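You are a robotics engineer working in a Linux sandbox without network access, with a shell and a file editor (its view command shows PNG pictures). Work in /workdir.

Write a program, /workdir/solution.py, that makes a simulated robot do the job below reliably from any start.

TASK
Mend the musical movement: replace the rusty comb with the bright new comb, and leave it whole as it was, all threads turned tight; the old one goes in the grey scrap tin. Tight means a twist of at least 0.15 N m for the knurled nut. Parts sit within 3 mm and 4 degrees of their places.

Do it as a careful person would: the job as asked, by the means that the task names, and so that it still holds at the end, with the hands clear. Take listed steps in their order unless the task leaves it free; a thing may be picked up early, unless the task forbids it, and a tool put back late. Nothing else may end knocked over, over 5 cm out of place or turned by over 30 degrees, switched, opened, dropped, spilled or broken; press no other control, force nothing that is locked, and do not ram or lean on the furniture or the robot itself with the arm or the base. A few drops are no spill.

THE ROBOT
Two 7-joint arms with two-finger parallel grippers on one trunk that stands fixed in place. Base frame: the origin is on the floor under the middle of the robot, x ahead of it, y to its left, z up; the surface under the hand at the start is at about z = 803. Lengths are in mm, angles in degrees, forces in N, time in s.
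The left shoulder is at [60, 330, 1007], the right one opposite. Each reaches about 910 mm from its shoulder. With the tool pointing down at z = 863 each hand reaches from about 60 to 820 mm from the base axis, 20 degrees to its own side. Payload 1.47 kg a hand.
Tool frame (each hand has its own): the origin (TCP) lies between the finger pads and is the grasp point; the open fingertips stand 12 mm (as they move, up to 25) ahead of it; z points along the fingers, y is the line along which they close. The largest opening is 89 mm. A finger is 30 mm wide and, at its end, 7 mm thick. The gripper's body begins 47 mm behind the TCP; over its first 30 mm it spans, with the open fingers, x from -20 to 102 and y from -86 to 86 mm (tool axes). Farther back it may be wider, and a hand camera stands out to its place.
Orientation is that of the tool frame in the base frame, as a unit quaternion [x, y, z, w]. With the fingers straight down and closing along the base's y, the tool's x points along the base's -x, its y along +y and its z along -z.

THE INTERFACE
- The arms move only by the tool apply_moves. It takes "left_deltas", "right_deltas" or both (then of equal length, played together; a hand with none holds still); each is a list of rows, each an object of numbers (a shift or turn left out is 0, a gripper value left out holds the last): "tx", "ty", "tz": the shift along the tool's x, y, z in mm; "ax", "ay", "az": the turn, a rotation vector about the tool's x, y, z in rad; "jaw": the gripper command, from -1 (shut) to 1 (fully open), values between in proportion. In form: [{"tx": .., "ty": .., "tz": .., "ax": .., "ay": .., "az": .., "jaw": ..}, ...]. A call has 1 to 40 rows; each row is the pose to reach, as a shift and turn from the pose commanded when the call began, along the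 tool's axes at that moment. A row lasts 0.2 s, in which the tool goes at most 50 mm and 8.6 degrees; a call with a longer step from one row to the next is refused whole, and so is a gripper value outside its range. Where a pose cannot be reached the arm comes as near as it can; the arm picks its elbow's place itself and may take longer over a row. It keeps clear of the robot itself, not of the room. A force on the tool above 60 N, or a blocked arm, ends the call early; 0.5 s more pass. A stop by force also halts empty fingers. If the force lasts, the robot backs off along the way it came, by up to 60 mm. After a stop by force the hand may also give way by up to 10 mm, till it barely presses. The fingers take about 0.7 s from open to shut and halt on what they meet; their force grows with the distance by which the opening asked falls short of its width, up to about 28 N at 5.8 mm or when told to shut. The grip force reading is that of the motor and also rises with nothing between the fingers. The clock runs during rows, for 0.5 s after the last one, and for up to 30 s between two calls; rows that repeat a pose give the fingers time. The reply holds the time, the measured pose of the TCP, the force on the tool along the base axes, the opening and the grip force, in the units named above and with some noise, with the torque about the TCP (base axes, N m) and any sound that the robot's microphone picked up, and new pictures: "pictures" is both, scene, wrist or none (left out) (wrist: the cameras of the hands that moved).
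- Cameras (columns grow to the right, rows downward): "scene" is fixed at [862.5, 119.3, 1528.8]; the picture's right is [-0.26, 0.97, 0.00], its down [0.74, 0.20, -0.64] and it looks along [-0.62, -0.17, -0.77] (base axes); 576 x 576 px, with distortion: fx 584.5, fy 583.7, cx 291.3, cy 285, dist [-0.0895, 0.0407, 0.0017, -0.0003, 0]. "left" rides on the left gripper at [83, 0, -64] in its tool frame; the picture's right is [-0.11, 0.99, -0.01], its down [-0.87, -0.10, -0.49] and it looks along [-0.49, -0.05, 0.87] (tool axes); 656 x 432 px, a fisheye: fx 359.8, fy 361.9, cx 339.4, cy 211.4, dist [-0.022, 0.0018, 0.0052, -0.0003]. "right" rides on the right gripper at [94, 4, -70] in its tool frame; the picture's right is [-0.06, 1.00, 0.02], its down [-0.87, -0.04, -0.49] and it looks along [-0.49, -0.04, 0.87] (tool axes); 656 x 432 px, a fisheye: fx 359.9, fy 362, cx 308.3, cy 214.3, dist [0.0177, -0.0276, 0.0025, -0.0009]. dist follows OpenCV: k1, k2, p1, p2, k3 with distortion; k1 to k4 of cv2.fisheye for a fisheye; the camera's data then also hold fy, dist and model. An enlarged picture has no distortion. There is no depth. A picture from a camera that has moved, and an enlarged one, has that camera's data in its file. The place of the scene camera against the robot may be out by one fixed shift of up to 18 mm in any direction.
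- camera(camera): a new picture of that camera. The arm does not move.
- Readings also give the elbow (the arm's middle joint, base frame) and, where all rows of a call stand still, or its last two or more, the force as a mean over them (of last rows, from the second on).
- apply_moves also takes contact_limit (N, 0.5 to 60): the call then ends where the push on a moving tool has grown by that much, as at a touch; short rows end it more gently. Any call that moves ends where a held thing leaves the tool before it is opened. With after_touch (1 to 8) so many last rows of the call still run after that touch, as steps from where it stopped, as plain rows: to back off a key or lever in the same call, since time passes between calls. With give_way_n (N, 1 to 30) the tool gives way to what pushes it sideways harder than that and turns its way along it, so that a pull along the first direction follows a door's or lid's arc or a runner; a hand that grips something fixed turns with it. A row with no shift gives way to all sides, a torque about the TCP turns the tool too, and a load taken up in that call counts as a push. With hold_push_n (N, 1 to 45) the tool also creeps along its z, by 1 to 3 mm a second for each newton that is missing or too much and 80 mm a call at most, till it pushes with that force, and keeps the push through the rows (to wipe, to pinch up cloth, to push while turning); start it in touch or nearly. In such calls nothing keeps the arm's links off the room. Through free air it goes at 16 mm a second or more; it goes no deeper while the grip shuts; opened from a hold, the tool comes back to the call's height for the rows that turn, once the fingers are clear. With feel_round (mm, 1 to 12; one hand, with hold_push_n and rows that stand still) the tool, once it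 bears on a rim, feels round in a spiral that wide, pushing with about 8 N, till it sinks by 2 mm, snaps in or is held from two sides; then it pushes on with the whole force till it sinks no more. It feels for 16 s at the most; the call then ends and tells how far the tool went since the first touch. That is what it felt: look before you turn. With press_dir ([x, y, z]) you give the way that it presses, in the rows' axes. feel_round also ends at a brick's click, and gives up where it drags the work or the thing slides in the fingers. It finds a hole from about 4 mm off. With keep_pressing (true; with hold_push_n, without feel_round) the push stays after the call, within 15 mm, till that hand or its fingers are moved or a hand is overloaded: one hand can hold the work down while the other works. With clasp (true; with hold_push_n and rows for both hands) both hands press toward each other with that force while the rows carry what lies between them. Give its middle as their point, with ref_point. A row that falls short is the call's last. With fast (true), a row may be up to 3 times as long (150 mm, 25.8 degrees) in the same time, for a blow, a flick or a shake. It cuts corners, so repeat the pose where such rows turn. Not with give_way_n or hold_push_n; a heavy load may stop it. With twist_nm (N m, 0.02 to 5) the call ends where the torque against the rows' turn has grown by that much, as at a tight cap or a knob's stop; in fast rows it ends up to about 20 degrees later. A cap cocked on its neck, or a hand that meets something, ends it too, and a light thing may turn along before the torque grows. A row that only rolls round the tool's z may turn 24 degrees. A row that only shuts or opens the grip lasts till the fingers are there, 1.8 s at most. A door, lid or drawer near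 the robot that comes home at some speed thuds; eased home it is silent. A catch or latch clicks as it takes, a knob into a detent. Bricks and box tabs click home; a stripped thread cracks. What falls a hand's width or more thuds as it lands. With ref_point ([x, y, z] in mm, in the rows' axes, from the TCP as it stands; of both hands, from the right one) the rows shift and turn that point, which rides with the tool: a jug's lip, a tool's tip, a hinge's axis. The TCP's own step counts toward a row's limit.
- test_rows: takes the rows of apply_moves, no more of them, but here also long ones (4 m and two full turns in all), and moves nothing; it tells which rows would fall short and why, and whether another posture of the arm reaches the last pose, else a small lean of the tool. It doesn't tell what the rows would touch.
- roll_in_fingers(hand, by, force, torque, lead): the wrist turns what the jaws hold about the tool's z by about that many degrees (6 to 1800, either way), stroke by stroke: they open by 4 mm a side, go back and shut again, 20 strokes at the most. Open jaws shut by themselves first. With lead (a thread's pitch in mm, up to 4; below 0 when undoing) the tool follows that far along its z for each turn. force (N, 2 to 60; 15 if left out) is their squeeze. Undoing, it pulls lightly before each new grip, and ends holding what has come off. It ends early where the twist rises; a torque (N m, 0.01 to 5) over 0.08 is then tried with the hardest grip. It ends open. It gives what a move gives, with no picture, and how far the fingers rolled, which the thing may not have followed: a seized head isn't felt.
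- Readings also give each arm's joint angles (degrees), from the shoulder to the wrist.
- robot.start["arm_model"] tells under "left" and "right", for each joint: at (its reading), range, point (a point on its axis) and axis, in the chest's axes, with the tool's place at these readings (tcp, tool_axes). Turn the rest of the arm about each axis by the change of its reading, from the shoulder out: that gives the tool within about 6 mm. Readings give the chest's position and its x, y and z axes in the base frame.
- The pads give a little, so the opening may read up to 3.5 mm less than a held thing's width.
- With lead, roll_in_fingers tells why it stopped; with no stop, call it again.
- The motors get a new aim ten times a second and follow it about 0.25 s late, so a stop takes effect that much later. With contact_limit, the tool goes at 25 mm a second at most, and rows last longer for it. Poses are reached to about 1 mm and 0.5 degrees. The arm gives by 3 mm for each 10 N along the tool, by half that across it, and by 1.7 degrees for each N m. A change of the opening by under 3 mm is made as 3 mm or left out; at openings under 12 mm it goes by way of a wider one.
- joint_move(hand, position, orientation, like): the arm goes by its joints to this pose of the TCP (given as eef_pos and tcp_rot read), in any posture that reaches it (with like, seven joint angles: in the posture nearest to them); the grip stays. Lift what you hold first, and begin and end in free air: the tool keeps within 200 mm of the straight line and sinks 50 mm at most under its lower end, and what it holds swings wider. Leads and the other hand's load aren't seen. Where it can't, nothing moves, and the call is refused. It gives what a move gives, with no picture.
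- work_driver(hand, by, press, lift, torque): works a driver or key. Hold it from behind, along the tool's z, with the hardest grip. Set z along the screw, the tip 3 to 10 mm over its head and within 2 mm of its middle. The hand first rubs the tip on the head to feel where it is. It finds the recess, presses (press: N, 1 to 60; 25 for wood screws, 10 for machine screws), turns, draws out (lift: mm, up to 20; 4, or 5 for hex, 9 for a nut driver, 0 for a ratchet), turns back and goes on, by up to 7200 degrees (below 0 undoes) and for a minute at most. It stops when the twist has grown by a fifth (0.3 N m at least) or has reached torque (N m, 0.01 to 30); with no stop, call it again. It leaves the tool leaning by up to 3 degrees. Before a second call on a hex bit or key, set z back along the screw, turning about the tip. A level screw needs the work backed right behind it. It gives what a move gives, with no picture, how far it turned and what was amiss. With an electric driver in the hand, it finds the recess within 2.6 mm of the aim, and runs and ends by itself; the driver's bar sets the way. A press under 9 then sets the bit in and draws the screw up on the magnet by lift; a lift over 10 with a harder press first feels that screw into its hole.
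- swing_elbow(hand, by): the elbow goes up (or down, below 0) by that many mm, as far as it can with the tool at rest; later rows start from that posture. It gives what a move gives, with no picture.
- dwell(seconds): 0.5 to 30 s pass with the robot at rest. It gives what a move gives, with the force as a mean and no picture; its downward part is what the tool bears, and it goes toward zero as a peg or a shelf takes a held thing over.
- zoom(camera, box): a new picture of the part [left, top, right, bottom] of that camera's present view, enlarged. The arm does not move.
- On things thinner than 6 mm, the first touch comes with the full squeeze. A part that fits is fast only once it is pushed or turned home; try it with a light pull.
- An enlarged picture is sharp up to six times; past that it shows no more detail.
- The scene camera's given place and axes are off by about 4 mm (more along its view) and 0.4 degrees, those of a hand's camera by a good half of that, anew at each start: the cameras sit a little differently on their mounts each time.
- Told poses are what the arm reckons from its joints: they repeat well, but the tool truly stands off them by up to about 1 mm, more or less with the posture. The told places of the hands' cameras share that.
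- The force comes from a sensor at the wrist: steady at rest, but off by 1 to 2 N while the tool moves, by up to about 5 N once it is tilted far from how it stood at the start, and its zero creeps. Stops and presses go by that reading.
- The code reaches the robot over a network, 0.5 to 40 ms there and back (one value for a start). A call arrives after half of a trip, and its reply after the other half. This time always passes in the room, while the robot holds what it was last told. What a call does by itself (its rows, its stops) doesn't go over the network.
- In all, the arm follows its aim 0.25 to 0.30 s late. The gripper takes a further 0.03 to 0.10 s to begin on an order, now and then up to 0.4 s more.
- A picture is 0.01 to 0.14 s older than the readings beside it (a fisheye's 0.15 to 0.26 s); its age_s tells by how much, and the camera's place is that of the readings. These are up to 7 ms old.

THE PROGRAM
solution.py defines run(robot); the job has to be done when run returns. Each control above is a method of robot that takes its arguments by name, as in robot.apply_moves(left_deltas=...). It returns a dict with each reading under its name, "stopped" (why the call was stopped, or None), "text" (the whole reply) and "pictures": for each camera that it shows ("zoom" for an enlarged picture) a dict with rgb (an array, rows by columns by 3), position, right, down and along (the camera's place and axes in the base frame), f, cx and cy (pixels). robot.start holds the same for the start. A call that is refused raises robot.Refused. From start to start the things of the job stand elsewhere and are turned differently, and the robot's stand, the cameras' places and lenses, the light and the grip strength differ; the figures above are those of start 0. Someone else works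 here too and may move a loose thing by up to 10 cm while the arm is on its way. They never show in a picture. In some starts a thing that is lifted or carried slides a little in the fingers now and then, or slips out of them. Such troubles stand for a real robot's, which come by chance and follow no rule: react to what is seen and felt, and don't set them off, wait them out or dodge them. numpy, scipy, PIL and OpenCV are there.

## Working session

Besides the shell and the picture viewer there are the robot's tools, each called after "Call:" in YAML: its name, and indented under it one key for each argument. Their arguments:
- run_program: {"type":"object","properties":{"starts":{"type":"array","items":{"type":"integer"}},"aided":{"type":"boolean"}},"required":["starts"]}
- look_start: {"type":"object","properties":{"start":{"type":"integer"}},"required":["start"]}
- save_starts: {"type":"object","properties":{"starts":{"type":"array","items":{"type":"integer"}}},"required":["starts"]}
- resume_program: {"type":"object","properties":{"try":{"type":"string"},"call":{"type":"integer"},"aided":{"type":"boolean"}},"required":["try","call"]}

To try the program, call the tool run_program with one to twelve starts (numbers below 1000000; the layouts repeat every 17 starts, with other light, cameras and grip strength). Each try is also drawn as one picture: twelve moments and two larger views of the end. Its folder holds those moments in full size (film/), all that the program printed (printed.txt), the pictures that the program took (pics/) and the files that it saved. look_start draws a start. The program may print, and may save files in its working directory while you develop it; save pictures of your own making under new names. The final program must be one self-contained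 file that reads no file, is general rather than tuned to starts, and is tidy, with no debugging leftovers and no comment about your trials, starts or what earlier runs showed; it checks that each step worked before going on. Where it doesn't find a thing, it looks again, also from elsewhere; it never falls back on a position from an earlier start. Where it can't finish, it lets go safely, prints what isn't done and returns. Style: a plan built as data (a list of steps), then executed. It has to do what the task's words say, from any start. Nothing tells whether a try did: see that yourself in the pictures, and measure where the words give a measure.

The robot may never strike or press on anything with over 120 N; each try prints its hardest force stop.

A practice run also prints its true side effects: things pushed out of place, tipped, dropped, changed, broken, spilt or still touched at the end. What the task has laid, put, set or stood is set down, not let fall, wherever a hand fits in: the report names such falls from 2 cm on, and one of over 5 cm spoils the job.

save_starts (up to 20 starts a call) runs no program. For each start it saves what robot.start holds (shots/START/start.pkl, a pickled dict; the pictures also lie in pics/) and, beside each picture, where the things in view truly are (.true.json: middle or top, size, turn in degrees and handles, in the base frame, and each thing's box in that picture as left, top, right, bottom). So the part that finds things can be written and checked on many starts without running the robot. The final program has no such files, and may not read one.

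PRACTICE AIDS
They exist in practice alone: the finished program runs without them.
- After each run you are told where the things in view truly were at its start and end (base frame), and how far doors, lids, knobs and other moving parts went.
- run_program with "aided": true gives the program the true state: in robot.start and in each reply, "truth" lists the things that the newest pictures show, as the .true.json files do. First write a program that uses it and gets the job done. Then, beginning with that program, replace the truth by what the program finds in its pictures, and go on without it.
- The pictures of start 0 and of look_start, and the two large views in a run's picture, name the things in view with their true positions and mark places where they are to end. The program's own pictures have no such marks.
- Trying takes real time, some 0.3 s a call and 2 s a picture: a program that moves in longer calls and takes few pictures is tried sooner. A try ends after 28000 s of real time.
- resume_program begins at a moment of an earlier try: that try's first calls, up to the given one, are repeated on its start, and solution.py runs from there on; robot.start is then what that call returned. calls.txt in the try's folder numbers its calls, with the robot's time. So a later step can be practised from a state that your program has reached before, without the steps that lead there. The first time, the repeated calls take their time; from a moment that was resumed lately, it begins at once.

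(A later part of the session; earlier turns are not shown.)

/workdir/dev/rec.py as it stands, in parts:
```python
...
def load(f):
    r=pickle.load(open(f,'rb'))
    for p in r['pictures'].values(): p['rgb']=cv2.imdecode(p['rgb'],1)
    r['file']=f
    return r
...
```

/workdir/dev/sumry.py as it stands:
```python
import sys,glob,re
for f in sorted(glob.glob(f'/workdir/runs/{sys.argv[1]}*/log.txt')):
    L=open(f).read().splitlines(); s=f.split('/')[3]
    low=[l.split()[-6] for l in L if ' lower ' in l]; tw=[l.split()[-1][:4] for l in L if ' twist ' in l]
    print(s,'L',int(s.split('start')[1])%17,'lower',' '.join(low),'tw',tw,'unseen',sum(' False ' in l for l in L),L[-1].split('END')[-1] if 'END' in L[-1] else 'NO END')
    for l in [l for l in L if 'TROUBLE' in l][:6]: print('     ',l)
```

Call:
run_program:
  starts: [160,163,165,161,167,159,155,156,157,166,169,154]
  aided: true

```text
start 160: the program ran to its end; ended at 562 s after 300 calls; force stops 0; side effects: none; picture: runs/020_start160/film.png
truly, at the start (base frame, mm): bright new comb middle [508.0, -32.0, 806.0], turned -118.0 degrees; brass clamp bar middle [643.0, 76.0, 856.0], turned -113.0 degrees; clear dust cover middle [666.0, 67.0, 865.0], turned -113.0 degrees; knurled nut middle [654.0, 102.0, 867.0], turned -180.0 degrees; knurled nut middle [633.0, 51.0, 867.0], turned -113.0 degrees; rusty comb middle [652.0, 73.0, 846.0], turned -113.0 degrees; scrap tin top [587.0, -126.0, 804.0], turned 46.0 degrees; grey scrap tin middle [587.0, -126.0, 811.0], turned 46.0 degrees; musical movement middle [666.0, 67.0, 836.0], turned -113.0 degrees
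truly, at the end (base frame, mm): bright new comb middle [652.0, 73.0, 846.0], turned -113.0 degrees; brass clamp bar middle [671.0, 187.0, 819.0], turned 111.0 degrees; clear dust cover middle [834.0, 234.0, 843.0], turned -113.0 degrees; knurled nut middle [468.0, -101.0, 807.0], turned -151.0 degrees; knurled nut middle [557.0, -30.0, 807.0], turned -88.0 degrees; rusty comb middle [584.0, -126.0, 810.0], turned -134.0 degrees; scrap tin top [586.0, -125.0, 804.0], turned 46.0 degrees
truly, parts that move: music box crank turns from 0 (shut) to 360 (open) degrees: -0 at the start, -0 to -0 on the way, -0 at the end; music box lid turns from 0 (shut) to 100 (open) degrees: -0 at the start, -0 to -0 on the way, -0 at the end; lighter trigger slides from 0 (shut) to 3 (open) mm: -0 at the start, -0 to -0 on the way, -0 at the end; typewriter stop key slides from 0 (shut) to 12 (open) mm: -0 at the start, -0 to -0 on the way, -0 at the end; typewriter comma key slides from 0 (shut) to 12 (open) mm: -0 at the start, -0 to -0 on the way, -0 at the end; typewriter L key slides from 0 (shut) to 12 (open) mm: -0 at the start, -0 to -0 on the way, -0 at the end; typewriter M key slides from 0 (shut) to 12 (open) mm: -0 at the start, -0 to -0 on the way, -0 at the end
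put the clamp bar back: the clamp bar slipped out of the fingers
put the clamp bar back: the fingers met something on their way to the clamp bar
put the clamp bar back: the fingers met something on their way to the clamp bar
Not done: put the clamp bar back; put the second nut on its stud; tighten the second nut; put the first nut on its stud; tighten the first nut; put the cover back; take the hands away

start 163: the program ran to its end; ended at 571 s after 281 calls; force stops 0; side effects: none; picture: runs/020_start163/film.png
truly, at the start (base frame, mm): bright new comb middle [413.0, -7.0, 805.0], turned 157.0 degrees; brass clamp bar middle [563.0, -53.0, 853.0], turned 165.0 degrees; clear dust cover middle [557.0, -76.0, 861.0], turned 165.0 degrees; knurled nut middle [588.0, -60.0, 864.0], turned -91.0 degrees; knurled nut middle [537.0, -47.0, 864.0], turned -33.0 degrees; rusty comb middle [560.0, -63.0, 843.0], turned 165.0 degrees; scrap tin top [362.0, -106.0, 803.0], turned 169.0 degrees; lighter trigger middle [381.0, -238.0, 830.0], slid to -0.0 (shut 0.0, open 3.0); long gas lighter middle [351.0, -228.0, 812.0], turned 162.0 degrees; plant jug middle [546.0, -282.0, 860.0], turned -108.0 degrees; candle snuffer middle [358.0, -334.0, 819.0], turned 162.0 degrees; grey scrap tin middle [362.0, -106.0, 810.0], turned 169.0 degrees; pillar candle middle [407.0, -431.0, 850.0], turned 144.0 degrees; musical movement middle [557.0, -76.0, 833.0], turned 165.0 degrees; pillar candle middle [284.0, -477.0, 834.0], turned 132.0 degrees; music box crank middle [589.0, -438.0, 824.0], turned to -0.0 degrees (shut 0.0, open 360.0)
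truly, at the end (base frame, mm): bright new comb middle [412.0, -6.0, 805.0], turned 158.0 degrees; brass clamp bar middle [442.0, -43.0, 809.0], turned -146.0 degrees; clear dust cover middle [743.0, -144.0, 840.0], turned 165.0 degrees; knurled nut middle [679.0, -18.0, 806.0], turned -118.0 degrees; knurled nut middle [632.0, 13.0, 806.0], turned -55.0 degrees; rusty comb middle [560.0, -65.0, 843.0], turned 166.0 degrees; scrap tin top [362.0, -107.0, 803.0], turned 168.0 degrees; pillar candle middle [407.0, -431.0, 850.0], turned 144.0 degrees; pillar candle middle [284.0, -477.0, 834.0], turned 132.0 degrees; candle snuffer middle [358.0, -334.0, 819.0], turned 162.0 degrees; lighter trigger middle [381.0, -238.0, 830.0], slid to -0.0 (shut 0.0, open 3.0); long gas lighter middle [351.0, -228.0, 812.0], turned 162.0 degrees; plant jug middle [546.0, -282.0, 860.0], turned -108.0 degrees; music box crank middle [589.0, -438.0, 824.0], turned to -0.0 degrees (shut 0.0, open 360.0)
truly, parts that move: lighter trigger slides from 0 (shut) to 3 (open) mm: -0 at the start, -0 to -0 on the way, -0 at the end; music box crank turns from 0 (shut) to 360 (open) degrees: -0 at the start, -0 to -0 on the way, -0 at the end; music box lid turns from 0 (shut) to 100 (open) degrees: -0 at the start, -0 to -0 on the way, -0 at the end; typewriter stop key slides from 0 (shut) to 11 (open) mm: -0 at the start, -0 to -0 on the way, -0 at the end; typewriter comma key slides from 0 (shut) to 11 (open) mm: -0 at the start, -0 to -0 on the way, -0 at the end; typewriter L key slides from 0 (shut) to 11 (open) mm: -0 at the start, -0 to -0 on the way, -0 at the end; typewriter M key slides from 0 (shut) to 11 (open) mm: -0 at the start, -0 to -0 on the way, -0 at the end; typewriter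 P key slides from 0 (shut) to 11 (open) mm: -0 at the start, -0 to -0 on the way, -0 at the end
take off the clamp bar: the clamp bar slipped out of the fingers
take off the clamp bar: the clamp bar is not to be seen
take off the clamp bar: the clamp bar is not to be seen
Not done: take off the clamp bar; put the rusty comb in the tin; fit the new comb; put the clamp bar back; put the second nut on its stud; tighten the second nut; put the first nut on its stud; tighten the first nut; put the cover back; take the hands away

start 165: the program ran to its end; ended at 815 s after 458 calls; force stops 0; side effects: none; picture: runs/020_start165/film.png
truly, at the start (base frame, mm): bright new comb middle [492.0, -64.0, 797.0], turned -96.0 degrees; brass clamp bar middle [662.0, 114.0, 845.0], turned -116.0 degrees; clear dust cover middle [683.0, 104.0, 854.0], turned -116.0 degrees; knurled nut middle [674.0, 138.0, 857.0], turned -100.0 degrees; knurled nut middle [650.0, 90.0, 856.0], turned 100.0 degrees; rusty comb middle [671.0, 110.0, 836.0], turned -116.0 degrees; scrap tin top [597.0, -114.0, 795.0], turned -131.0 degrees; musical movement middle [683.0, 104.0, 825.0], turned -116.0 degrees; grey scrap tin middle [597.0, -114.0, 801.0], turned -131.0 degrees
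truly, at the end (base frame, mm): bright new comb middle [670.0, 111.0, 836.0], turned -117.0 degrees; brass clamp bar middle [660.0, 115.0, 845.0], turned -117.0 degrees; clear dust cover middle [682.0, 105.0, 854.0], turned -116.0 degrees; knurled nut middle [672.0, 139.0, 856.0], turned 131.0 degrees; knurled nut middle [649.0, 91.0, 856.0], turned -77.0 degrees; rusty comb middle [595.0, -109.0, 800.0], turned -133.0 degrees; scrap tin top [593.0, -111.0, 795.0], turned -131.0 degrees
truly, parts that move: lighter trigger slides from 0 (shut) to 3 (open) mm: -0 at the start, -0 to -0 on the way, -0 at the end; music box lid turns from 0 (shut) to 100 (open) degrees: -0 at the start, -0 to -0 on the way, -0 at the end; music box crank turns from 0 (shut) to 360 (open) degrees: -0 at the start, -0 to -0 on the way, -0 at the end; typewriter stop key slides from 0 (shut) to 12 (open) mm: -0 at the start, -0 to -0 on the way, -0 at the end; typewriter P key slides from 0 (shut) to 12 (open) mm: -0 at the start, -0 to -0 on the way, -0 at the end; typewriter L key slides from 0 (shut) to 12 (open) mm: -0 at the start, -0 to -0 on the way, -0 at the end; typewriter comma key slides from 0 (shut) to 12 (open) mm: -0 at the start, -0 to -0 on the way, -0 at the end
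The movement is mended.

start 161: the program ran to its end; ended at 555 s after 291 calls; force stops 0; side effects: none; picture: runs/020_start161/film.png
truly, at the start (base frame, mm): bright new comb middle [448.0, 48.0, 813.0], turned 7.0 degrees; brass clamp bar middle [675.0, 58.0, 862.0], turned -156.0 degrees; clear dust cover middle [685.0, 36.0, 871.0], turned -156.0 degrees; knurled nut middle [700.0, 69.0, 873.0], turned -156.0 degrees; knurled nut middle [651.0, 47.0, 873.0], turned 174.0 degrees; rusty comb middle [679.0, 49.0, 853.0], turned -156.0 degrees; scrap tin top [506.0, -73.0, 811.0], turned -171.0 degrees; lighter trigger middle [521.0, -193.0, 837.0], slid to -0.0 (shut 0.0, open 3.0); grey scrap tin middle [506.0, -73.0, 818.0], turned -171.0 degrees; long gas lighter middle [489.0, -198.0, 819.0], turned -170.0 degrees; candle snuffer middle [614.0, -303.0, 824.0], turned -156.0 degrees; musical movement middle [685.0, 36.0, 842.0], turned -156.0 degrees; pillar candle middle [655.0, -383.0, 860.0], turned -142.0 degrees
truly, at the end (base frame, mm): bright new comb middle [670.0, 52.0, 853.0], turned -157.0 degrees; brass clamp bar middle [441.0, -14.0, 811.0], turned 14.0 degrees; clear dust cover middle [876.0, 102.0, 849.0], turned -156.0 degrees; knurled nut middle [565.0, 98.0, 814.0], turned -66.0 degrees; knurled nut middle [522.0, 75.0, 814.0], turned 40.0 degrees; rusty comb middle [509.0, -78.0, 817.0], turned -170.0 degrees; scrap tin top [509.0, -76.0, 811.0], turned -170.0 degrees; lighter trigger middle [521.0, -193.0, 837.0], slid to -0.0 (shut 0.0, open 3.0)
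truly, parts that move: lighter trigger slides from 0 (shut) to 3 (open) mm: -0 at the start, -0 to -0 on the way, -0 at the end; music box crank turns from 0 (shut) to 360 (open) degrees: -0 at the start, -0 to -0 on the way, -0 at the end; music box lid turns from 0 (shut) to 100 (open) degrees: -0 at the start, -0 to -0 on the way, -0 at the end; typewriter space bar slides from 0 (shut) to 10 (open) mm: -0 at the start, -0 to -0 on the way, -0 at the end
put the clamp bar back: the fingers met something on their way to the clamp bar
put the clamp bar back: the fingers met something on their way to the clamp bar
put the clamp bar back: the fingers met something on their way to the clamp bar
Not done: put the clamp bar back; put the second nut on its stud; tighten the second nut; put the first nut on its stud; tighten the first nut; put the cover back; take the hands away

start 167: the program ran to its end; ended at 918 s after 515 calls; force stops 0; side effects: none; picture: runs/020_start167/film.png
truly, at the start (base frame, mm): bright new comb middle [367.0, 65.0, 803.0], turned 149.0 degrees; brass clamp bar middle [591.0, -31.0, 851.0], turned 164.0 degrees; clear dust cover middle [584.0, -53.0, 859.0], turned 164.0 degrees; knurled nut middle [616.0, -38.0, 862.0], turned -169.0 degrees; knurled nut middle [566.0, -24.0, 861.0], turned -66.0 degrees; rusty comb middle [588.0, -40.0, 841.0], turned 164.0 degrees; scrap tin top [388.0, -46.0, 801.0], turned -180.0 degrees; lighter trigger middle [384.0, -215.0, 828.0], slid to -0.0 (shut 0.0, open 3.0); long gas lighter middle [353.0, -209.0, 809.0], turned 168.0 degrees; grey scrap tin middle [388.0, -46.0, 807.0], turned -180.0 degrees; candle snuffer middle [388.0, -306.0, 814.0], turned 177.0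 degrees; pillar candle middle [412.0, -407.0, 847.0], turned 145.0 degrees; plant jug middle [591.0, -226.0, 858.0], turned -68.0 degrees; musical movement middle [584.0, -53.0, 831.0], turned 164.0 degrees; music box crank middle [603.0, -278.0, 822.0], turned to -0.0 degrees (shut 0.0, open 360.0)
truly, at the end (base frame, mm): bright new comb middle [586.0, -41.0, 841.0], turned 165.0 degrees; brass clamp bar middle [589.0, -32.0, 850.0], turned 165.0 degrees; clear dust cover middle [583.0, -53.0, 859.0], turned 164.0 degrees; knurled nut middle [614.0, -39.0, 861.0], turned -127.0 degrees; knurled nut middle [564.0, -25.0, 861.0], turned -51.0 degrees; rusty comb middle [388.0, -50.0, 807.0], turned 180.0 degrees; scrap tin top [388.0, -46.0, 801.0], turned -180.0 degrees; pillar candle middle [412.0, -407.0, 847.0], turned 145.0 degrees; pillar candle middle [297.0, -511.0, 831.0], turned 156.0 degrees; candle snuffer middle [388.0, -306.0, 814.0], turned 177.0 degrees; lighter trigger middle [384.0, -215.0, 828.0], slid to -0.0 (shut 0.0, open 3.0); long gas lighter middle [353.0, -209.0, 809.0], turned 168.0 degrees
truly, parts that move: lighter trigger slides from 0 (shut) to 3 (open) mm: -0 at the start, -0 to -0 on the way, -0 at the end; music box crank turns from 0 (shut) to 360 (open) degrees: -0 at the start, -0 to -0 on the way, -0 at the end; music box lid turns from 0 (shut) to 100 (open) degrees: -0 at the start, -0 to -0 on the way, -0 at the end; typewriter stop key slides from 0 (shut) to 12 (open) mm: -0 at the start, -0 to -0 on the way, -0 at the end; typewriter P key slides from 0 (shut) to 12 (open) mm: -0 at the start, -0 to -0 on the way, -0 at the end; typewriter L key slides from 0 (shut) to 12 (open) mm: -0 at the start, -0 to -0 on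 the way, -0 at the end; typewriter comma key slides from 0 (shut) to 12 (open) mm: -0 at the start, -0 to -0 on the way, -0 at the end; typewriter 0 key slides from 0 (shut) to 12 (open) mm: -0 at the start, -0 to -0 on the way, -0 at the end
The movement is mended.

start 159: the program ran to its end; ended at 974 s after 545 calls; force stops 0; side effects: none; picture: runs/020_start159/film.png
truly, at the start (base frame, mm): bright new comb middle [373.0, 141.0, 803.0], turned -92.0 degrees; brass clamp bar middle [571.0, 115.0, 853.0], turned -158.0 degrees; clear dust cover middle [580.0, 92.0, 861.0], turned -158.0 degrees; knurled nut middle [596.0, 125.0, 865.0], turned -167.0 degrees; knurled nut middle [545.0, 105.0, 864.0], turned 68.0 degrees; rusty comb middle [574.0, 105.0, 843.0], turned -158.0 degrees; scrap tin top [385.0, 13.0, 801.0], turned 175.0 degrees; lighter trigger middle [437.0, -72.0, 827.0], slid to -0.0 (shut 0.0, open 3.0); long gas lighter middle [406.0, -79.0, 809.0], turned -168.0 degrees; candle snuffer middle [475.0, -221.0, 816.0], turned -158.0 degrees; plant jug middle [605.0, -67.0, 857.0], turned -99.0 degrees; pillar candle middle [530.0, -296.0, 851.0], turned -155.0 degrees; grey scrap tin middle [385.0, 13.0, 808.0], turned 175.0 degrees; music box crank middle [679.0, -208.0, 821.0], turned to -0.0 degrees (shut 0.0, open 360.0); musical movement middle [580.0, 92.0, 832.0], turned -158.0 degrees; music box lid middle [756.0, -120.0, 874.0], turned to -0.0 degrees (shut 0.0, open 100.0)
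truly, at the end (base frame, mm): bright new comb middle [570.0, 107.0, 843.0], turned -156.0 degrees; brass clamp bar middle [564.0, 116.0, 853.0], turned -156.0 degrees; clear dust cover middle [575.0, 93.0, 861.0], turned -156.0 degrees; knurled nut middle [590.0, 127.0, 863.0], turned 61.0 degrees; knurled nut middle [540.0, 105.0, 863.0], turned 58.0 degrees; rusty comb middle [387.0, 13.0, 807.0], turned -5.0 degrees; scrap tin top [385.0, 13.0, 801.0], turned 175.0 degrees; pillar candle middle [442.0, -428.0, 832.0], turned -133.0 degrees; pillar candle middle [530.0, -296.0, 851.0], turned -155.0 degrees; candle snuffer middle [475.0, -221.0, 816.0], turned -158.0 degrees
truly, parts that move: lighter trigger slides from 0 (shut) to 3 (open) mm: -0 at the start, -0 to -0 on the way, -0 at the end; music box crank turns from 0 (shut) to 360 (open) degrees: -0 at the start, -0 to -0 on the way, -0 at the end; music box lid turns from 0 (shut) to 100 (open) degrees: -0 at the start, -0 to -0 on the way, -0 at the end; typewriter space bar slides from 0 (shut) to 10 (open) mm: -0 at the start, -0 to -0 on the way, -0 at the end; typewriter V key slides from 0 (shut) to 12 (open) mm: -0 at the start, -0 to -0 on the way, -0 at the end; typewriter B key slides from 0 (shut) to 12 (open) mm: -0 at the start, -0 to -0 on the way, -0 at the end
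tighten the first nut: the first nut does not come tight
The movement is mended.

start 155: the program ran to its end; ended at 935 s after 484 calls; force stops 0; side effects: none; picture: runs/020_start155/film.png
truly, at the start (base frame, mm): bright new comb middle [497.0, 59.0, 811.0], turned -177.0 degrees; brass clamp bar middle [539.0, -28.0, 859.0], turned -179.0 degrees; clear dust cover middle [539.0, -52.0, 867.0], turned -179.0 degrees; knurled nut middle [564.0, -28.0, 871.0], turned -59.0 degrees; knurled nut middle [513.0, -29.0, 869.0], turned -179.0 degrees; rusty comb middle [539.0, -38.0, 849.0], turned -179.0 degrees; scrap tin top [345.0, -69.0, 810.0], turned -172.0 degrees; lighter trigger middle [384.0, -237.0, 836.0], slid to -0.0 (shut 0.0, open 3.0); long gas lighter middle [352.0, -237.0, 818.0], turned -180.0 degrees; musical movement middle [539.0, -52.0, 839.0], turned -179.0 degrees; candle snuffer middle [404.0, -325.0, 825.0], turned -173.0 degrees; grey scrap tin middle [345.0, -69.0, 816.0], turned -172.0 degrees; plant jug middle [603.0, -230.0, 866.0], turned -77.0 degrees; pillar candle middle [522.0, -407.0, 855.0], turned 180.0 degrees; music box crank middle [615.0, -291.0, 830.0], turned to -0.0 degrees (shut 0.0, open 360.0); pillar candle middle [334.0, -512.0, 842.0], turned -119.0 degrees
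truly, at the end (base frame, mm): bright new comb middle [535.0, -40.0, 849.0], turned -178.0 degrees; brass clamp bar middle [535.0, -31.0, 859.0], turned -178.0 degrees; clear dust cover middle [537.0, -53.0, 867.0], turned -178.0 degrees; knurled nut middle [561.0, -29.0, 869.0], turned 69.0 degrees; knurled nut middle [509.0, -31.0, 869.0], turned -172.0 degrees; rusty comb middle [347.0, -69.0, 815.0], turned -172.0 degrees; scrap tin top [345.0, -69.0, 810.0], turned -172.0 degrees; pillar candle middle [334.0, -512.0, 842.0], turned -119.0 degrees; candle snuffer middle [404.0, -325.0, 825.0], turned -173.0 degrees; pillar candle middle [522.0, -407.0, 855.0], turned 180.0 degrees; lighter trigger middle [384.0, -237.0, 836.0], slid to -0.0 (shut 0.0, open 3.0); long gas lighter middle [352.0, -237.0, 818.0], turned -180.0 degrees
truly, parts that move: lighter trigger slides from 0 (shut) to 3 (open) mm: -0 at the start, -0 to -0 on the way, -0 at the end; music box crank turns from 0 (shut) to 360 (open) degrees: -0 at the start, -0 to -0 on the way, -0 at the end; music box lid turns from 0 (shut) to 100 (open) degrees: -0 at the start, -0 to -0 on the way, -0 at the end; typewriter stop key slides from 0 (shut) to 11 (open) mm: -0 at the start, -0 to -0 on the way, -0 at the end; typewriter P key slides from 0 (shut) to 11 (open) mm: -0 at the start, -0 to -0 on the way, -0 at the end; typewriter L key slides from 0 (shut) to 11 (open) mm: -0 at the start, -0 to -0 on the way, -0 at the end; typewriter 0 key slides from 0 (shut) to 11 (open) mm: -0 at the start, -0 to -0 on the way, -0 at the end; typewriter comma key slides from 0 (shut) to 11 (open) mm: -0 at the start, -0 to -0 on the way, -0 at the end
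The movement is mended.

start 156: the program ran to its end; ended at 789 s after 421 calls; force stops 0; side effects: none; picture: runs/020_start156/film.png
truly, at the start (base frame, mm): bright new comb middle [357.0, -69.0, 805.0], turned 51.0 degrees; brass clamp bar middle [554.0, -139.0, 854.0], turned -173.0 degrees; clear dust cover middle [557.0, -163.0, 862.0], turned -173.0 degrees; knurled nut middle [581.0, -136.0, 865.0], turned 121.0 degrees; knurled nut middle [528.0, -142.0, 864.0], turned -173.0 degrees; rusty comb middle [555.0, -149.0, 844.0], turned -173.0 degrees; scrap tin top [351.0, -179.0, 803.0], turned 173.0 degrees; lighter trigger middle [381.0, -290.0, 829.0], slid to -0.0 (shut 0.0, open 3.0); long gas lighter middle [351.0, -282.0, 811.0], turned 166.0 degrees; grey scrap tin middle [351.0, -179.0, 810.0], turned 173.0 degrees; plant jug middle [553.0, -383.0, 859.0], turned -75.0 degrees; candle snuffer middle [361.0, -436.0, 818.0], turned 147.0 degrees; pillar candle middle [360.0, -555.0, 847.0], turned -162.0 degrees; musical movement middle [557.0, -163.0, 834.0], turned -173.0 degrees; pillar candle middle [277.0, -550.0, 837.0], turned -152.0 degrees; music box crank middle [641.0, -418.0, 823.0], turned to -0.0 degrees (shut 0.0, open 360.0)
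truly, at the end (base frame, mm): bright new comb middle [553.0, -150.0, 844.0], turned -173.0 degrees; brass clamp bar middle [551.0, -140.0, 854.0], turned -172.0 degrees; clear dust cover middle [554.0, -163.0, 862.0], turned -172.0 degrees; knurled nut middle [578.0, -136.0, 864.0], turned -118.0 degrees; knurled nut middle [525.0, -143.0, 864.0], turned -59.0 degrees; rusty comb middle [347.0, -173.0, 809.0], turned 173.0 degrees; scrap tin top [351.0, -179.0, 803.0], turned 173.0 degrees; pillar candle middle [360.0, -555.0, 847.0], turned -162.0 degrees; pillar candle middle [277.0, -550.0, 837.0], turned -152.0 degrees; candle snuffer middle [361.0, -436.0, 818.0], turned 147.0 degrees; lighter trigger middle [381.0, -290.0, 829.0], slid to -0.0 (shut 0.0, open 3.0); long gas lighter middle [351.0, -282.0, 811.0], turned 166.0 degrees; plant jug middle [553.0, -383.0, 859.0], turned -75.0 degrees; grey scrap tin middle [351.0, -179.0, 810.0], turned 173.0 degrees
truly, parts that move: lighter trigger slides from 0 (shut) to 3 (open) mm: -0 at the start, -0 to -0 on the way, -0 at the end; music box crank turns from 0 (shut) to 360 (open) degrees: -0 at the start, -0 to -0 on the way, -0 at the end; music box lid turns from 0 (shut) to 100 (open) degrees: -0 at the start, -0 to -0 on the way, -0 at the end; typewriter stop key slides from 0 (shut) to 12 (open) mm: -0 at the start, -0 to -0 on the way, -0 at the end; typewriter comma key slides from 0 (shut) to 12 (open) mm: -0 at the start, -0 to -0 on the way, -0 at the end
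The movement is mended.

start 157: the program ran to its end; ended at 479 s after 245 calls; force stops 0; side effects: rusty comb was dropped, not set down; picture: runs/020_start157/film.png
truly, at the start (base frame, mm): bright new comb middle [636.0, -98.0, 801.0], turned 4.0 degrees; brass clamp bar middle [597.0, -190.0, 851.0], turned 152.0 degrees; clear dust cover middle [586.0, -211.0, 860.0], turned 152.0 degrees; knurled nut middle [622.0, -202.0, 863.0], turned 38.0 degrees; knurled nut middle [573.0, -177.0, 861.0], turned 152.0 degrees; rusty comb middle [592.0, -199.0, 841.0], turned 152.0 degrees; scrap tin top [374.0, -134.0, 798.0], turned 169.0 degrees; lighter trigger middle [383.0, -301.0, 825.0], slid to -0.0 (shut 0.0, open 3.0); long gas lighter middle [352.0, -295.0, 807.0], turned 168.0 degrees; grey scrap tin middle [374.0, -134.0, 805.0], turned 169.0 degrees; candle snuffer middle [381.0, -403.0, 812.0], turned 141.0 degrees; plant jug middle [540.0, -418.0, 855.0], turned -115.0 degrees; musical movement middle [586.0, -211.0, 830.0], turned 152.0 degrees; pillar candle middle [361.0, -545.0, 845.0], turned 143.0 degrees; music box crank middle [580.0, -478.0, 818.0], turned to -0.0 degrees (shut 0.0, open 360.0); pillar candle middle [250.0, -592.0, 828.0], turned 141.0 degrees
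truly, at the end (base frame, mm): bright new comb middle [636.0, -98.0, 801.0], turned 4.0 degrees; brass clamp bar middle [707.0, -155.0, 799.0], turned 152.0 degrees; clear dust cover middle [778.0, -288.0, 837.0], turned 152.0 degrees; knurled nut middle [458.0, -187.0, 801.0], turned 111.0 degrees; knurled nut middle [449.0, -159.0, 801.0], turned 16.0 degrees; rusty comb middle [477.0, -105.0, 801.0], turned 108.0 degrees; scrap tin top [374.0, -134.0, 798.0], turned 169.0 degrees; pillar candle middle [361.0, -545.0, 845.0], turned 143.0 degrees; lighter trigger middle [383.0, -301.0, 825.0], slid to -0.0 (shut 0.0, open 3.0); candle snuffer middle [381.0, -403.0, 812.0], turned 141.0 degrees; pillar candle middle [250.0, -592.0, 828.0], turned 141.0 degrees; long gas lighter middle [352.0, -295.0, 807.0], turned 168.0 degrees; plant jug middle [540.0, -418.0, 855.0], turned -115.0 degrees; music box crank middle [580.0, -478.0, 818.0], turned to -0.0 degrees (shut 0.0, open 360.0)
truly, parts that move: lighter trigger slides from 0 (shut) to 3 (open) mm: -0 at the start, -0 to -0 on the way, -0 at the end; music box crank turns from 0 (shut) to 360 (open) degrees: -0 at the start, -0 to -0 on the way, -0 at the end; music box lid turns from 0 (shut) to 100 (open) degrees: -0 at the start, -0 to -0 on the way, -0 at the end; typewriter carriage slides from 0 (shut) to 137 (open) mm: 0 at the start, 0 to 0 on the way, 0 at the end; typewriter P key slides from 0 (shut) to 12 (open) mm: -0 at the start, -0 to -0 on the way, -0 at the end; typewriter 0 key slides from 0 (shut) to 12 (open) mm: -0 at the start, -0 to -0 on the way, -0 at the end; typewriter O key slides from 0 (shut) to 12 (open) mm: -0 at the start, -0 to -0 on the way, -0 at the end; typewriter 9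 key slides from 0 (shut) to 12 (open) mm: -0 at the start, -0 to -0 on the way, -0 at the end
put the rusty comb in the tin: the rusty comb slipped out of the fingers
put the rusty comb in the tin: the fingers met something on their way to the rusty comb
put the rusty comb in the tin: the fingers met something on their way to the rusty comb
Not done: put the rusty comb in the tin; fit the new comb; put the clamp bar back; put the second nut on its stud; tighten the second nut; put the first nut on its stud; tighten the first nut; put the cover back; take the hands away

start 166: the program ran to its end; ended at 851 s after 473 calls; force stops 0; side effects: none; picture: runs/020_start166/film.png
truly, at the start (base frame, mm): bright new comb middle [580.0, -140.0, 807.0], turned -89.0 degrees; brass clamp bar middle [640.0, 98.0, 858.0], turned -104.0 degrees; clear dust cover middle [664.0, 92.0, 867.0], turned -104.0 degrees; knurled nut middle [647.0, 125.0, 869.0], turned 24.0 degrees; knurled nut middle [633.0, 71.0, 869.0], turned -104.0 degrees; rusty comb middle [650.0, 96.0, 848.0], turned -104.0 degrees; scrap tin top [685.0, -133.0, 805.0], turned -83.0 degrees; musical movement middle [664.0, 92.0, 837.0], turned -104.0 degrees; grey scrap tin middle [685.0, -133.0, 812.0], turned -83.0 degrees
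truly, at the end (base frame, mm): bright new comb middle [650.0, 96.0, 848.0], turned -105.0 degrees; brass clamp bar middle [640.0, 100.0, 858.0], turned -105.0 degrees; clear dust cover middle [663.0, 94.0, 867.0], turned -105.0 degrees; knurled nut middle [646.0, 127.0, 869.0], turned -147.0 degrees; knurled nut middle [632.0, 73.0, 869.0], turned -57.0 degrees; rusty comb middle [680.0, -134.0, 811.0], turned -84.0 degrees; scrap tin top [685.0, -133.0, 805.0], turned -83.0 degrees
truly, parts that move: music box lid turns from 0 (shut) to 100 (open) degrees: -0 at the start, -0 to -0 on the way, -0 at the end; lighter trigger slides from 0 (shut) to 3 (open) mm: -0 at the start, -0 to -0 on the way, -0 at the end; music box crank turns from 0 (shut) to 360 (open) degrees: -0 at the start, -0 to -0 on the way, -0 at the end; typewriter space bar slides from 0 (shut) to 10 (open) mm: -0 at the start, -0 to -0 on the way, -0 at the end; typewriter V key slides from 0 (shut) to 12 (open) mm: -0 at the start, -0 to -0 on the way, -0 at the end; typewriter C key slides from 0 (shut) to 12 (open) mm: -0 at the start, -0 to -0 on the way, -0 at the end; typewriter B key slides from 0 (shut) to 12 (open) mm: -0 at the start, -0 to -0 on the way, -0 at the end; typewriter Z key slides from 0 (shut) to 12 (open) mm: -0 at the start, -0 to -0 on the way, -0 at the end
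The movement is mended.

start 169: the program ran to its end; ended at 897 s after 482 calls; force stops 0; side effects: none; picture: runs/020_start169/film.png
truly, at the start (base frame, mm): bright new comb middle [492.0, 68.0, 815.0], turned -25.0 degrees; brass clamp bar middle [678.0, -26.0, 864.0], turned 154.0 degrees; clear dust cover middle [668.0, -48.0, 873.0], turned 154.0 degrees; knurled nut middle [703.0, -38.0, 876.0], turned -159.0 degrees; knurled nut middle [654.0, -14.0, 876.0], turned 49.0 degrees; rusty comb middle [674.0, -35.0, 854.0], turned 154.0 degrees; scrap tin top [470.0, -28.0, 813.0], turned 161.0 degrees; lighter trigger middle [483.0, -214.0, 839.0], slid to -0.0 (shut 0.0, open 3.0); long gas lighter middle [453.0, -203.0, 821.0], turned 161.0 degrees; grey scrap tin middle [470.0, -28.0, 819.0], turned 161.0 degrees; candle snuffer middle [476.0, -306.0, 826.0], turned 166.0 degrees; pillar candle middle [358.0, -429.0, 841.0], turned -143.0 degrees; pillar candle middle [492.0, -427.0, 857.0], turned -162.0 degrees; plant jug middle [644.0, -232.0, 869.0], turned -146.0 degrees
truly, at the end (base frame, mm): bright new comb middle [646.0, -47.0, 854.0], turned 168.0 degrees; brass clamp bar middle [648.0, -36.0, 864.0], turned 167.0 degrees; clear dust cover middle [643.0, -60.0, 873.0], turned 167.0 degrees; knurled nut middle [675.0, -43.0, 875.0], turned -151.0 degrees; knurled nut middle [622.0, -31.0, 875.0], turned -95.0 degrees; rusty comb middle [468.0, -33.0, 818.0], turned 162.0 degrees; scrap tin top [471.0, -28.0, 813.0], turned 161.0 degrees; pillar candle middle [358.0, -429.0, 841.0], turned -143.0 degrees; pillar candle middle [492.0, -427.0, 857.0], turned -162.0 degrees; candle snuffer middle [476.0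, -306.0, 826.0], turned 166.0 degrees; lighter trigger middle [483.0, -214.0, 839.0], slid to -0.0 (shut 0.0, open 3.0); long gas lighter middle [453.0, -203.0, 821.0], turned 161.0 degrees
truly, parts that move: lighter trigger slides from 0 (shut) to 3 (open) mm: -0 at the start, -0 to -0 on the way, -0 at the end; music box lid turns from 0 (shut) to 100 (open) degrees: -0 at the start, -0 to -0 on the way, -0 at the end; music box crank turns from 0 (shut) to 360 (open) degrees: -0 at the start, -0 to -0 on the way, -0 at the end; typewriter stop key slides from 0 (shut) to 12 (open) mm: -0 at the start, -0 to -0 on the way, -0 at the end; typewriter P key slides from 0 (shut) to 12 (open) mm: -0 at the start, -0 to -0 on the way, -0 at the end; typewriter L key slides from 0 (shut) to 12 (open) mm: -0 at the start, -0 to -0 on the way, -0 at the end; typewriter comma key slides from 0 (shut) to 12 (open) mm: -0 at the start, -0 to -0 on the way, -0 at the end; typewriter O key slides from 0 (shut) to 12 (open) mm: -0 at the start, -0 to -0 on the way, -0 at the end
The movement is mended.

start 154: the program ran to its end; ended at 928 s after 513 calls; force stops 0; side effects: none; picture: runs/020_start154/film.png
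truly, at the start (base frame, mm): bright new comb middle [590.0, -138.0, 806.0], turned 130.0 degrees; brass clamp bar middle [597.0, 102.0, 856.0], turned -78.0 degrees; clear dust cover middle [621.0, 107.0, 865.0], turned -78.0 degrees; knurled nut middle [591.0, 129.0, 867.0], turned -78.0 degrees; knurled nut middle [603.0, 75.0, 868.0], turned -1.0 degrees; rusty comb middle [607.0, 104.0, 846.0], turned -78.0 degrees; scrap tin top [683.0, -64.0, 804.0], turned -80.0 degrees; grey scrap tin middle [683.0, -64.0, 811.0], turned -80.0 degrees; musical movement middle [621.0, 107.0, 836.0], turned -78.0 degrees; lighter trigger middle [801.0, -58.0, 831.0], slid to -0.0 (shut 0.0, open 3.0); long gas lighter middle [809.0, -88.0, 813.0], turned -74.0 degrees; music box lid middle [791.0, 277.0, 877.0], turned to -0.0 degrees (shut 0.0, open 100.0)
truly, at the end (base frame, mm): bright new comb middle [606.0, 103.0, 846.0], turned -78.0 degrees; brass clamp bar middle [596.0, 102.0, 856.0], turned -78.0 degrees; clear dust cover middle [619.0, 107.0, 865.0], turned -78.0 degrees; knurled nut middle [590.0, 129.0, 867.0], turned 20.0 degrees; knurled nut middle [601.0, 75.0, 867.0], turned -51.0 degrees; rusty comb middle [679.0, -64.0, 810.0], turned -80.0 degrees; scrap tin top [683.0, -64.0, 804.0], turned -80.0 degrees
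truly, parts that move: lighter trigger slides from 0 (shut) to 3 (open) mm: -0 at the start, -0 to -0 on the way, -0 at the end; music box lid turns from 0 (shut) to 100 (open) degrees: -0 at the start, -0 to -0 on the way, -0 at the end; music box crank turns from 0 (shut) to 360 (open) degrees: -0 at the start, -0 to -0 on the way, -0 at the end; typewriter P key slides from 0 (shut) to 11 (open) mm: -0 at the start, -0 to -0 on the way, -0 at the end; typewriter stop key slides from 0 (shut) to 11 (open) mm: -0 at the start, -0 to -0 on the way, -0 at the end; typewriter L key slides from 0 (shut) to 11 (open) mm: -0 at the start, -0 to -0 on the way, -0 at the end; typewriter 0 key slides from 0 (shut) to 11 (open) mm: -0 at the start, -0 to -0 on the way, -0 at the end; typewriter comma key slides from 0 (shut) to 11 (open) mm: -0 at the start, -0 to -0 on the way, -0 at the end
The movement is mended.
```

```bash
cd /workdir/dev; python3 sumry.py 020
```

```text
020_start154 L 1 lower 1.6 -0.9 0.1 -0.8 0.5 0.4 0.3 12.8 12.9 12.8 12.9 12.9 6.6 4.6 0.8 tw ['0.21', '0.21'] unseen 0  t 928.0 real 1143 cpu 72
020_start155 L 2 lower 0.3 0.6 -0.2 -0.9 -0.2 0.1 0.7 5.5 5.7 0.0 tw ['0.21', '0.23'] unseen 1  t 934.6 real 1179 cpu 79
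020_start156 L 3 lower -0.2 -0.7 -0.6 -0.4 0.6 0.1 -0.3 3.9 4.4 0.3 tw ['0.21', '0.22'] unseen 0  t 788.6 real 988 cpu 74
020_start157 L 4 lower 0.1 -0.7 -0.3 -0.4 tw [] unseen 1  t 478.9 real 593 cpu 52
      213 TROUBLE the rusty comb slipped out of the fingers
      235 TROUBLE the fingers met something on their way to the rusty comb
      243 TROUBLE the fingers met something on their way to the rusty comb
020_start159 L 6 lower -0.1 0.2 -1.1 0.1 0.4 -0.3 7.7 16.1 16.1 15.3 -0.2 5.2 5.4 0.6 tw ['0.22', '0.12', '0.23'] unseen 1  t 974.5 real 1204 cpu 75
      500 TROUBLE the first nut does not come tight
020_start160 L 7 lower -0.2 -0.1 0.1 -1.4 0.5 0.3 tw [] unseen 2  t 561.9 real 677 cpu 52
      277 TROUBLE the clamp bar slipped out of the fingers
      290 TROUBLE the fingers met something on their way to the clamp bar
      298 TROUBLE the fingers met something on their way to the clamp bar
020_start161 L 8 lower -0.3 0.3 -0.5 -0.1 1.0 -0.1 tw [] unseen 1  t 555.4 real 652 cpu 52
      273 TROUBLE the fingers met something on their way to the clamp bar
      281 TROUBLE the fingers met something on their way to the clamp bar
      289 TROUBLE the fingers met something on their way to the clamp bar
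020_start163 L 10 lower 0.8 -0.1 -0.2 tw [] unseen 20  t 571.4 real 672 cpu 56
      195 TROUBLE the clamp bar slipped out of the fingers
      237 TROUBLE the clamp bar is not to be seen
      279 TROUBLE the clamp bar is not to be seen
020_start165 L 12 lower -0.0 -0.2 -0.2 -0.3 0.7 0.1 0.3 4.1 12.6 5.9 0.3 tw ['0.23', '0.21'] unseen 0  t 815.3 real 1013 cpu 67
020_start166 L 13 lower -0.1 -1.3 -0.8 -0.6 0.5 28.3 0.4 8.4 0.8 4.3 4.7 0.2 tw ['0.22', '0.22'] unseen 0  t 851.0 real 1037 cpu 68
020_start167 L 14 lower 0.4 -1.1 17.5 -0.1 -0.3 -0.1 0.6 20.8 20.7 19.3 19.4 19.5 1.6 4.3 6.0 -0.1 tw ['0.22', '0.22'] unseen 0  t 918.0 real 1160 cpu 81
020_start169 L 16 lower -0.3 -0.2 -0.7 -0.2 0.8 0.2 -0.2 4.7 4.9 -0.1 tw ['0.22', '0.20'] unseen 0  t 897.0 real 1127 cpu 72
```

```bash
cd /workdir
c() { cut -c1-175 | sed 's/hue [-0-9.]* //; s/see //'; }
echo 161; grep -A9 "STEP take off the clamp" runs/020_start161/log.txt | tail -4 | c; grep -A8 "STEP put the clamp" runs/020_start161/log.txt | c; echo 154; grep -A14 "STEP put the first nut" runs/020_start154/log.txt | c;  echo 167; grep -A11 "STEP put the clamp" runs/020_start167/log.txt | c; echo 159;  grep -A11 "STEP put the clamp" runs/020_start159/log.txt | c;
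```

```text
161
211   lower clamp bar -0.1 (528.0 18.0 808.4 y10.7 t0.0)
214   clamp bar True 0.91 (527.2 17.8 808.4 y10.9 t0.0)  ERR 2.0 0.9 1.4 y-0 T0
214 STEP put the rusty comb in the tin t 417.2 real 553 cpu 48
217   movement True 0.87 (675.0 39.2 808.4 y-157.3 t0.0)  ERR 1.0 -0.2 1.4 y-0 T0
263 STEP put the clamp bar back t 505.5 real 619 cpu 51
266   clamp bar False 0.05 0.08 0.10 0.05 (527.2 17.8 808.4 y10.9 t0.0)  ERR -90.7 -14.3 1.4 y-3 T0
268   clamp bar True 0.91 (442.0 -14.5 808.4 y13.9 t0.0)  ERR 1.1 0.1 1.4 y-0 T0
271   clamp bar True 0.91 (439.9 -15.3 808.4 y13.9 t0.0)  ERR 1.4 1.0 1.4 y-0 T0
273 TROUBLE the fingers met something on their way to the clamp bar
279   clamp bar True 0.90 (439.6 -15.4 808.4 y13.9 t0.0)  ERR 1.7 1.0 1.4 y-0 T0
281 TROUBLE the fingers met something on their way to the clamp bar
287   clamp bar True 0.90 (440.0 -15.3 808.4 y13.9 t0.0)  ERR 1.3 1.1 1.4 y-0 T0
289 TROUBLE the fingers met something on their way to the clamp bar
154
395 STEP put the first nut on its stud t 710.0 real 896 cpu 63
398   first nut True 0.83 (517.1 239.0 802.3 y-162.1 t0.0)  ERR 1.1 -0.9 1.3 y-124 T0
401   grip first nut left 23.1 w 22.9 roll 9 tilt 0 stretch 396 dz 0.1
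402   first nut gauge 1.000 0.87 (517.6 238.8 802.3 y-162.1 t0.0)  ERR 1.6 -0.1 1.3 y-124 T0
405   first nut True 0.94 0.94 (601.8 75.4 883.9 y177.1 t0.3) inhand (1.1 0.0 26.7 y160.1 t0.1) ERR 1.0 -0.2 1.9 y-124 T0
406   movement True 0.85 (620.5 105.7 802.3 y-78.2 t0.0)  ERR 1.9 -0.6 1.3 y-0 T0
409   lower first nut 4.6 (602.3 74.1 861.4 y176.8 t0.0)
412   movement True 0.78 (620.1 105.5 802.3 y-78.2 t0.0)  ERR 1.5 -1.0 1.3 y-0 T0
412   first nut True 0.31 0.88 0.88 0.88 (601.9 73.9 866.1 y-78.2 t0.0) local (-0.0 -0.0 4.8 y-0.0 t0.0) ERR 1.2 -0.6 1.1 y-18 T0
412 STEP tighten the first nut t 739.9 real 924 cpu 66
415   movement True 0.84 (619.5 106.8 802.3 y-78.2 t0.0)  ERR -0.4 -0.4 1.3 y-0 T0
415   first nut True 0.28 0.89 0.90 0.90 (601.3 75.2 865.8 y-78.2 t0.0) local (-0.0 0.0 4.5 y-0.0 t0.0) ERR 0.1 -0.4 0.8 y-18 T0
418   grip first nut left 22.8 w 22.9 roll 132 tilt 0 stretch 539 dz -0.2
479   twist 0.21
482   movement True 0.81 (619.9 106.6 802.3 y-78.3 t0.0)  ERR -0.3 -0.9 1.3 y-0 T0
167
251 STEP put the clamp bar back t 485.2 real 667 cpu 63
254   clamp bar True 0.92 (654.1 41.7 800.1 y176.3 t0.0)  ERR 1.1 -0.3 3.1 y0 T0
259   grip clamp bar left 14.7 w 14.9 roll 22 tilt 0 stretch 588 dz 0.6
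260   clamp bar gauge 0.984 0.87 (654.4 42.0 800.1 y176.1 t0.0)  ERR 1.4 0.1 3.1 y0 T0
263   clamp bar True 0.65 0.84 (593.4 -31.7 880.0 y164.7 t1.7) inhand (3.1 -0.4 24.7 y179.6 t1.7) ERR 4.5 0.5 5.0 y1 T0
264   movement True 0.85 (584.9 -54.4 800.1 y164.2 t0.0)  ERR 1.0 -0.1 3.1 y0 T0
273   lower clamp bar 20.8 (591.3 -32.0 849.4 y164.2 t0.0)
276   clamp bar True 0.81 0.85 (590.7 -32.4 878.9 y163.7 t0.1) inhand (3.0 0.1 24.7 y179.9 t1.7) ERR 4.0 -0.3 5.9 y-0 T1
277   movement True 0.87 (584.8 -54.5 800.1 y164.2 t0.0)  ERR 0.9 -0.3 3.1 y0 T0
280   lower clamp bar 20.7 (592.1 -32.3 849.4 y164.2 t0.0)
283   clamp bar True 0.80 0.86 (588.9 -31.6 877.3 y164.2 t0.8) inhand (1.4 0.2 25.8 y-180.0 t1.0) ERR 2.9 0.2 4.3 y0 T1
284   movement True 0.84 (584.5 -54.5 800.1 y164.2 t0.0)  ERR 0.6 -0.3 3.1 y0 T0
159
241 STEP put the clamp bar back t 466.7 real 637 cpu 55
244   clamp bar False 0.04 0.04 0.08 0.05 (474.0 168.1 798.6 y-169.5 t0.0)  ERR 56.8 -22.7 1.6 y1 T0
246   clamp bar True 0.00 0.00 0.68 0.00 (414.9 178.6 798.6 y-170.7 t0.0)  ERR 1.3 -1.0 1.6 y0 T0
249   clamp bar True 0.92 (415.4 180.2 798.6 y-170.7 t0.0)  ERR 1.4 0.0 1.6 y0 T0
254   grip clamp bar left 15.5 w 15.5 roll 32 tilt 0 stretch 316 dz 0.8
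255   clamp bar gauge 0.985 0.89 (415.2 180.4 798.6 y-171.0 t0.0)  ERR 1.3 0.2 1.6 y-0 T0
258   clamp bar True 0.84 0.92 (568.1 116.3 880.0 y-156.5 t0.8) inhand (0.2 0.1 25.6 y179.6 t0.9) ERR 1.5 0.8 1.0 y0 T0
259   movement True 0.87 (578.1 94.1 798.6 y-156.9 t0.0)  ERR 1.5 0.6 1.6 y0 T0
262   lower clamp bar 7.7 (568.6 116.4 849.9 y-156.9 t0.0)
265   clamp bar True 0.91 0.92 (567.7 116.1 880.4 y-157.1 t0.2) inhand (0.1 -0.0 25.6 y179.7 t0.9) ERR 1.0 0.8 1.4 y-0 T1
266   movement True 0.88 (578.1 93.9 798.6 y-156.9 t0.0)  ERR 1.4 0.4 1.6 y0 T0
275   lower clamp bar 16.1 (569.5 116.6 849.9 y-156.9 t0.0)
```

```bash
cd /workdir/dev
cat > slides.py <<'E'
import sys,glob,re,pickle,numpy as np
from scipy.spatial.transform import Rotation as Ro
for f in sorted(sum((glob.glob(f'../runs/{a}*/log.txt') for a in sys.argv[1:]),[])):
    d=f[:-8]; ref=None; out=[]
    for l in open(f):
        m=re.match(r'(\d+)\s+see (.*?) (gauge|True|False)',l)
        if 'slipped' in l: out.append('SLIP '+l.split()[0]+l.split('the')[1][:10])
        if not m or not (m[3]=='gauge' or 'inhand' in l): continue
        r=pickle.load(open(f'{d}/rec/{int(m[1]):03d}.pkl','rb')); s=r['state']['side']; p=np.array(r['last'][s+'_eef_pos']); R=Ro.from_quat(r['last'][s+'_tcp_rot']).as_matrix()
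        ts=[t for t in r['truth'] or [] if m[2].split()[-1] in t['name'] and 'centre' in t and 'walnut' not in t['name']]
        if not ts: continue
        t=min(ts,key=lambda t:np.linalg.norm(t['centre']-p)); loc=(t['centre']-p)@R
        if m[3]=='gauge': ref=loc
        elif ref is not None and (np.abs(loc-ref).max()>1.6 or t['tilt']>1): out.append(f"{m[1]} {m[2].split()[-1]} {(loc-ref).round(1).tolist()} T{t['tilt']}"); ref=loc
    if out: print(d[8:],'; '.join(out))
E
python3 slides.py 018 020; for s in 157 160 163; do grep -B1 "left the tool" ../runs/020_start$s/moves.txt | sed 's/ M .*open/ open/; s/J \[.*\]//; s/real.*rows//; s/the held.*//'; done
```

```text
018_start119 43 cover [0.2, -0.0, 6.1] T0; 105 nut [2.9, 0.0, -32.1] T1; 164 nut [0.1, 0.1, -1.7] T1
018_start125 106 nut [13.7, 0.1, -29.2] T0
018_start126 120 nut [11.6, 0.5, -27.6] T0; 200 nut [2.0, 1.6, -0.0] T0
018_start128 102 nut [10.9, -0.9, -27.6] T0; 366 nut [0.1, 0.3, 0.5] T2
018_start129 109 nut [12.2, 0.5, -27.3] T0; SLIP 225 rusty com
018_start130 100 nut [14.0, 0.3, -26.7] T0; 158 nut [-0.8, -0.3, -2.3] T0
018_start131 104 nut [25.4, 0.1, -23.3] T0; 171 nut [1.7, 0.5, -0.4] T0
018_start133 38 cover [-0.6, 0.2, 3.8] T0; 99 nut [13.9, 0.4, -30.3] T0; 253 comb [0.1, 0.6, 3.9] T0
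018_start134 112 nut [23.5, 0.1, -23.2] T0
018_start137 99 nut [1.2, 0.2, -27.3] T0
018_start141 125 nut [12.3, -0.4, -28.4] T1; 208 nut [-0.4, -0.1, -1.9] T0
018_start144 110 nut [33.8, 0.2, -18.3] T1
020_start154 41 cover [-1.0, 0.7, 4.1] T0; 111 nut [2.7, -0.5, -31.5] T1; 283 nut [0.7, -0.5, 2.1] T1
020_start155 120 nut [13.4, 0.7, -26.3] T0; 226 comb [0.1, -0.6, 3.2] T0
020_start156 102 nut [13.3, -0.5, -29.2] T0
020_start157 115 nut [13.9, -0.3, -29.2] T0; SLIP 213 rusty com
020_start159 115 nut [25.5, -1.0, -24.7] T0; 210 comb [0.2, -0.8, 5.0] T0
020_start160 121 nut [24.9, -0.2, -25.4] T0; SLIP 277 clamp bar
020_start161 114 nut [32.1, 0.1, -18.2] T0
020_start163 103 nut [13.9, 0.6, -27.9] T0; SLIP 195 clamp bar
020_start165 107 nut [26.6, -0.3, -23.7] T0; 263 nut [-1.9, 0.2, 0.1] T0; 350 nut [-1.2, 1.1, 3.3] T0; 359 nut [-0.1, -0.3, -0.5] T2
020_start166 107 nut [-0.3, 0.4, -28.8] T0; 210 comb [-0.5, 0.6, -0.6] T16
020_start167 109 nut [13.6, 0.4, -28.3] T1; 175 nut [3.0, 1.7, 0.2] T1; 180 nut [-3.7, -0.7, 1.0] T1; 283 bar [-0.6, 0.3, 1.9] T1
020_start169 127 nut [31.6, 0.3, -21.1] T0; 249 comb [-2.5, -0.5, 0.6] T0
212 right t 412.9  12 {'contact_limit': 7} p [597.9, -189.8, 899.1] F [0.0, -0.4, -2.3] open 21.6   
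213 right t 415.1  18 {} p [489.0, -160.0, 949.6] F [0.4, -0.4, -0.4] open 0.0  stopped in row 8 (right hand): 
276 left t 522.8  2 {'contact_limit': 7} p [702.4, 228.9, 833.2] F [-0.2, -0.5, -1.8] open 15.6   
277 left t 526.4  28 {} p [665.2, 135.9, 907.4] F [-0.2, -0.7, -1.7] open 0.0  stopped in row 16 (left hand): 
194 left t 386.7  8 {'contact_limit': 7} p [562.7, -55.3, 897.3] F [-0.3, 0.1, -0.7] open 15.0   
195 left t 389.6  19 {} p [436.4, -21.6, 865.6] F [-0.1, 0.2, -0.3] open 0.0  stopped in row 10 (left hand): 
```

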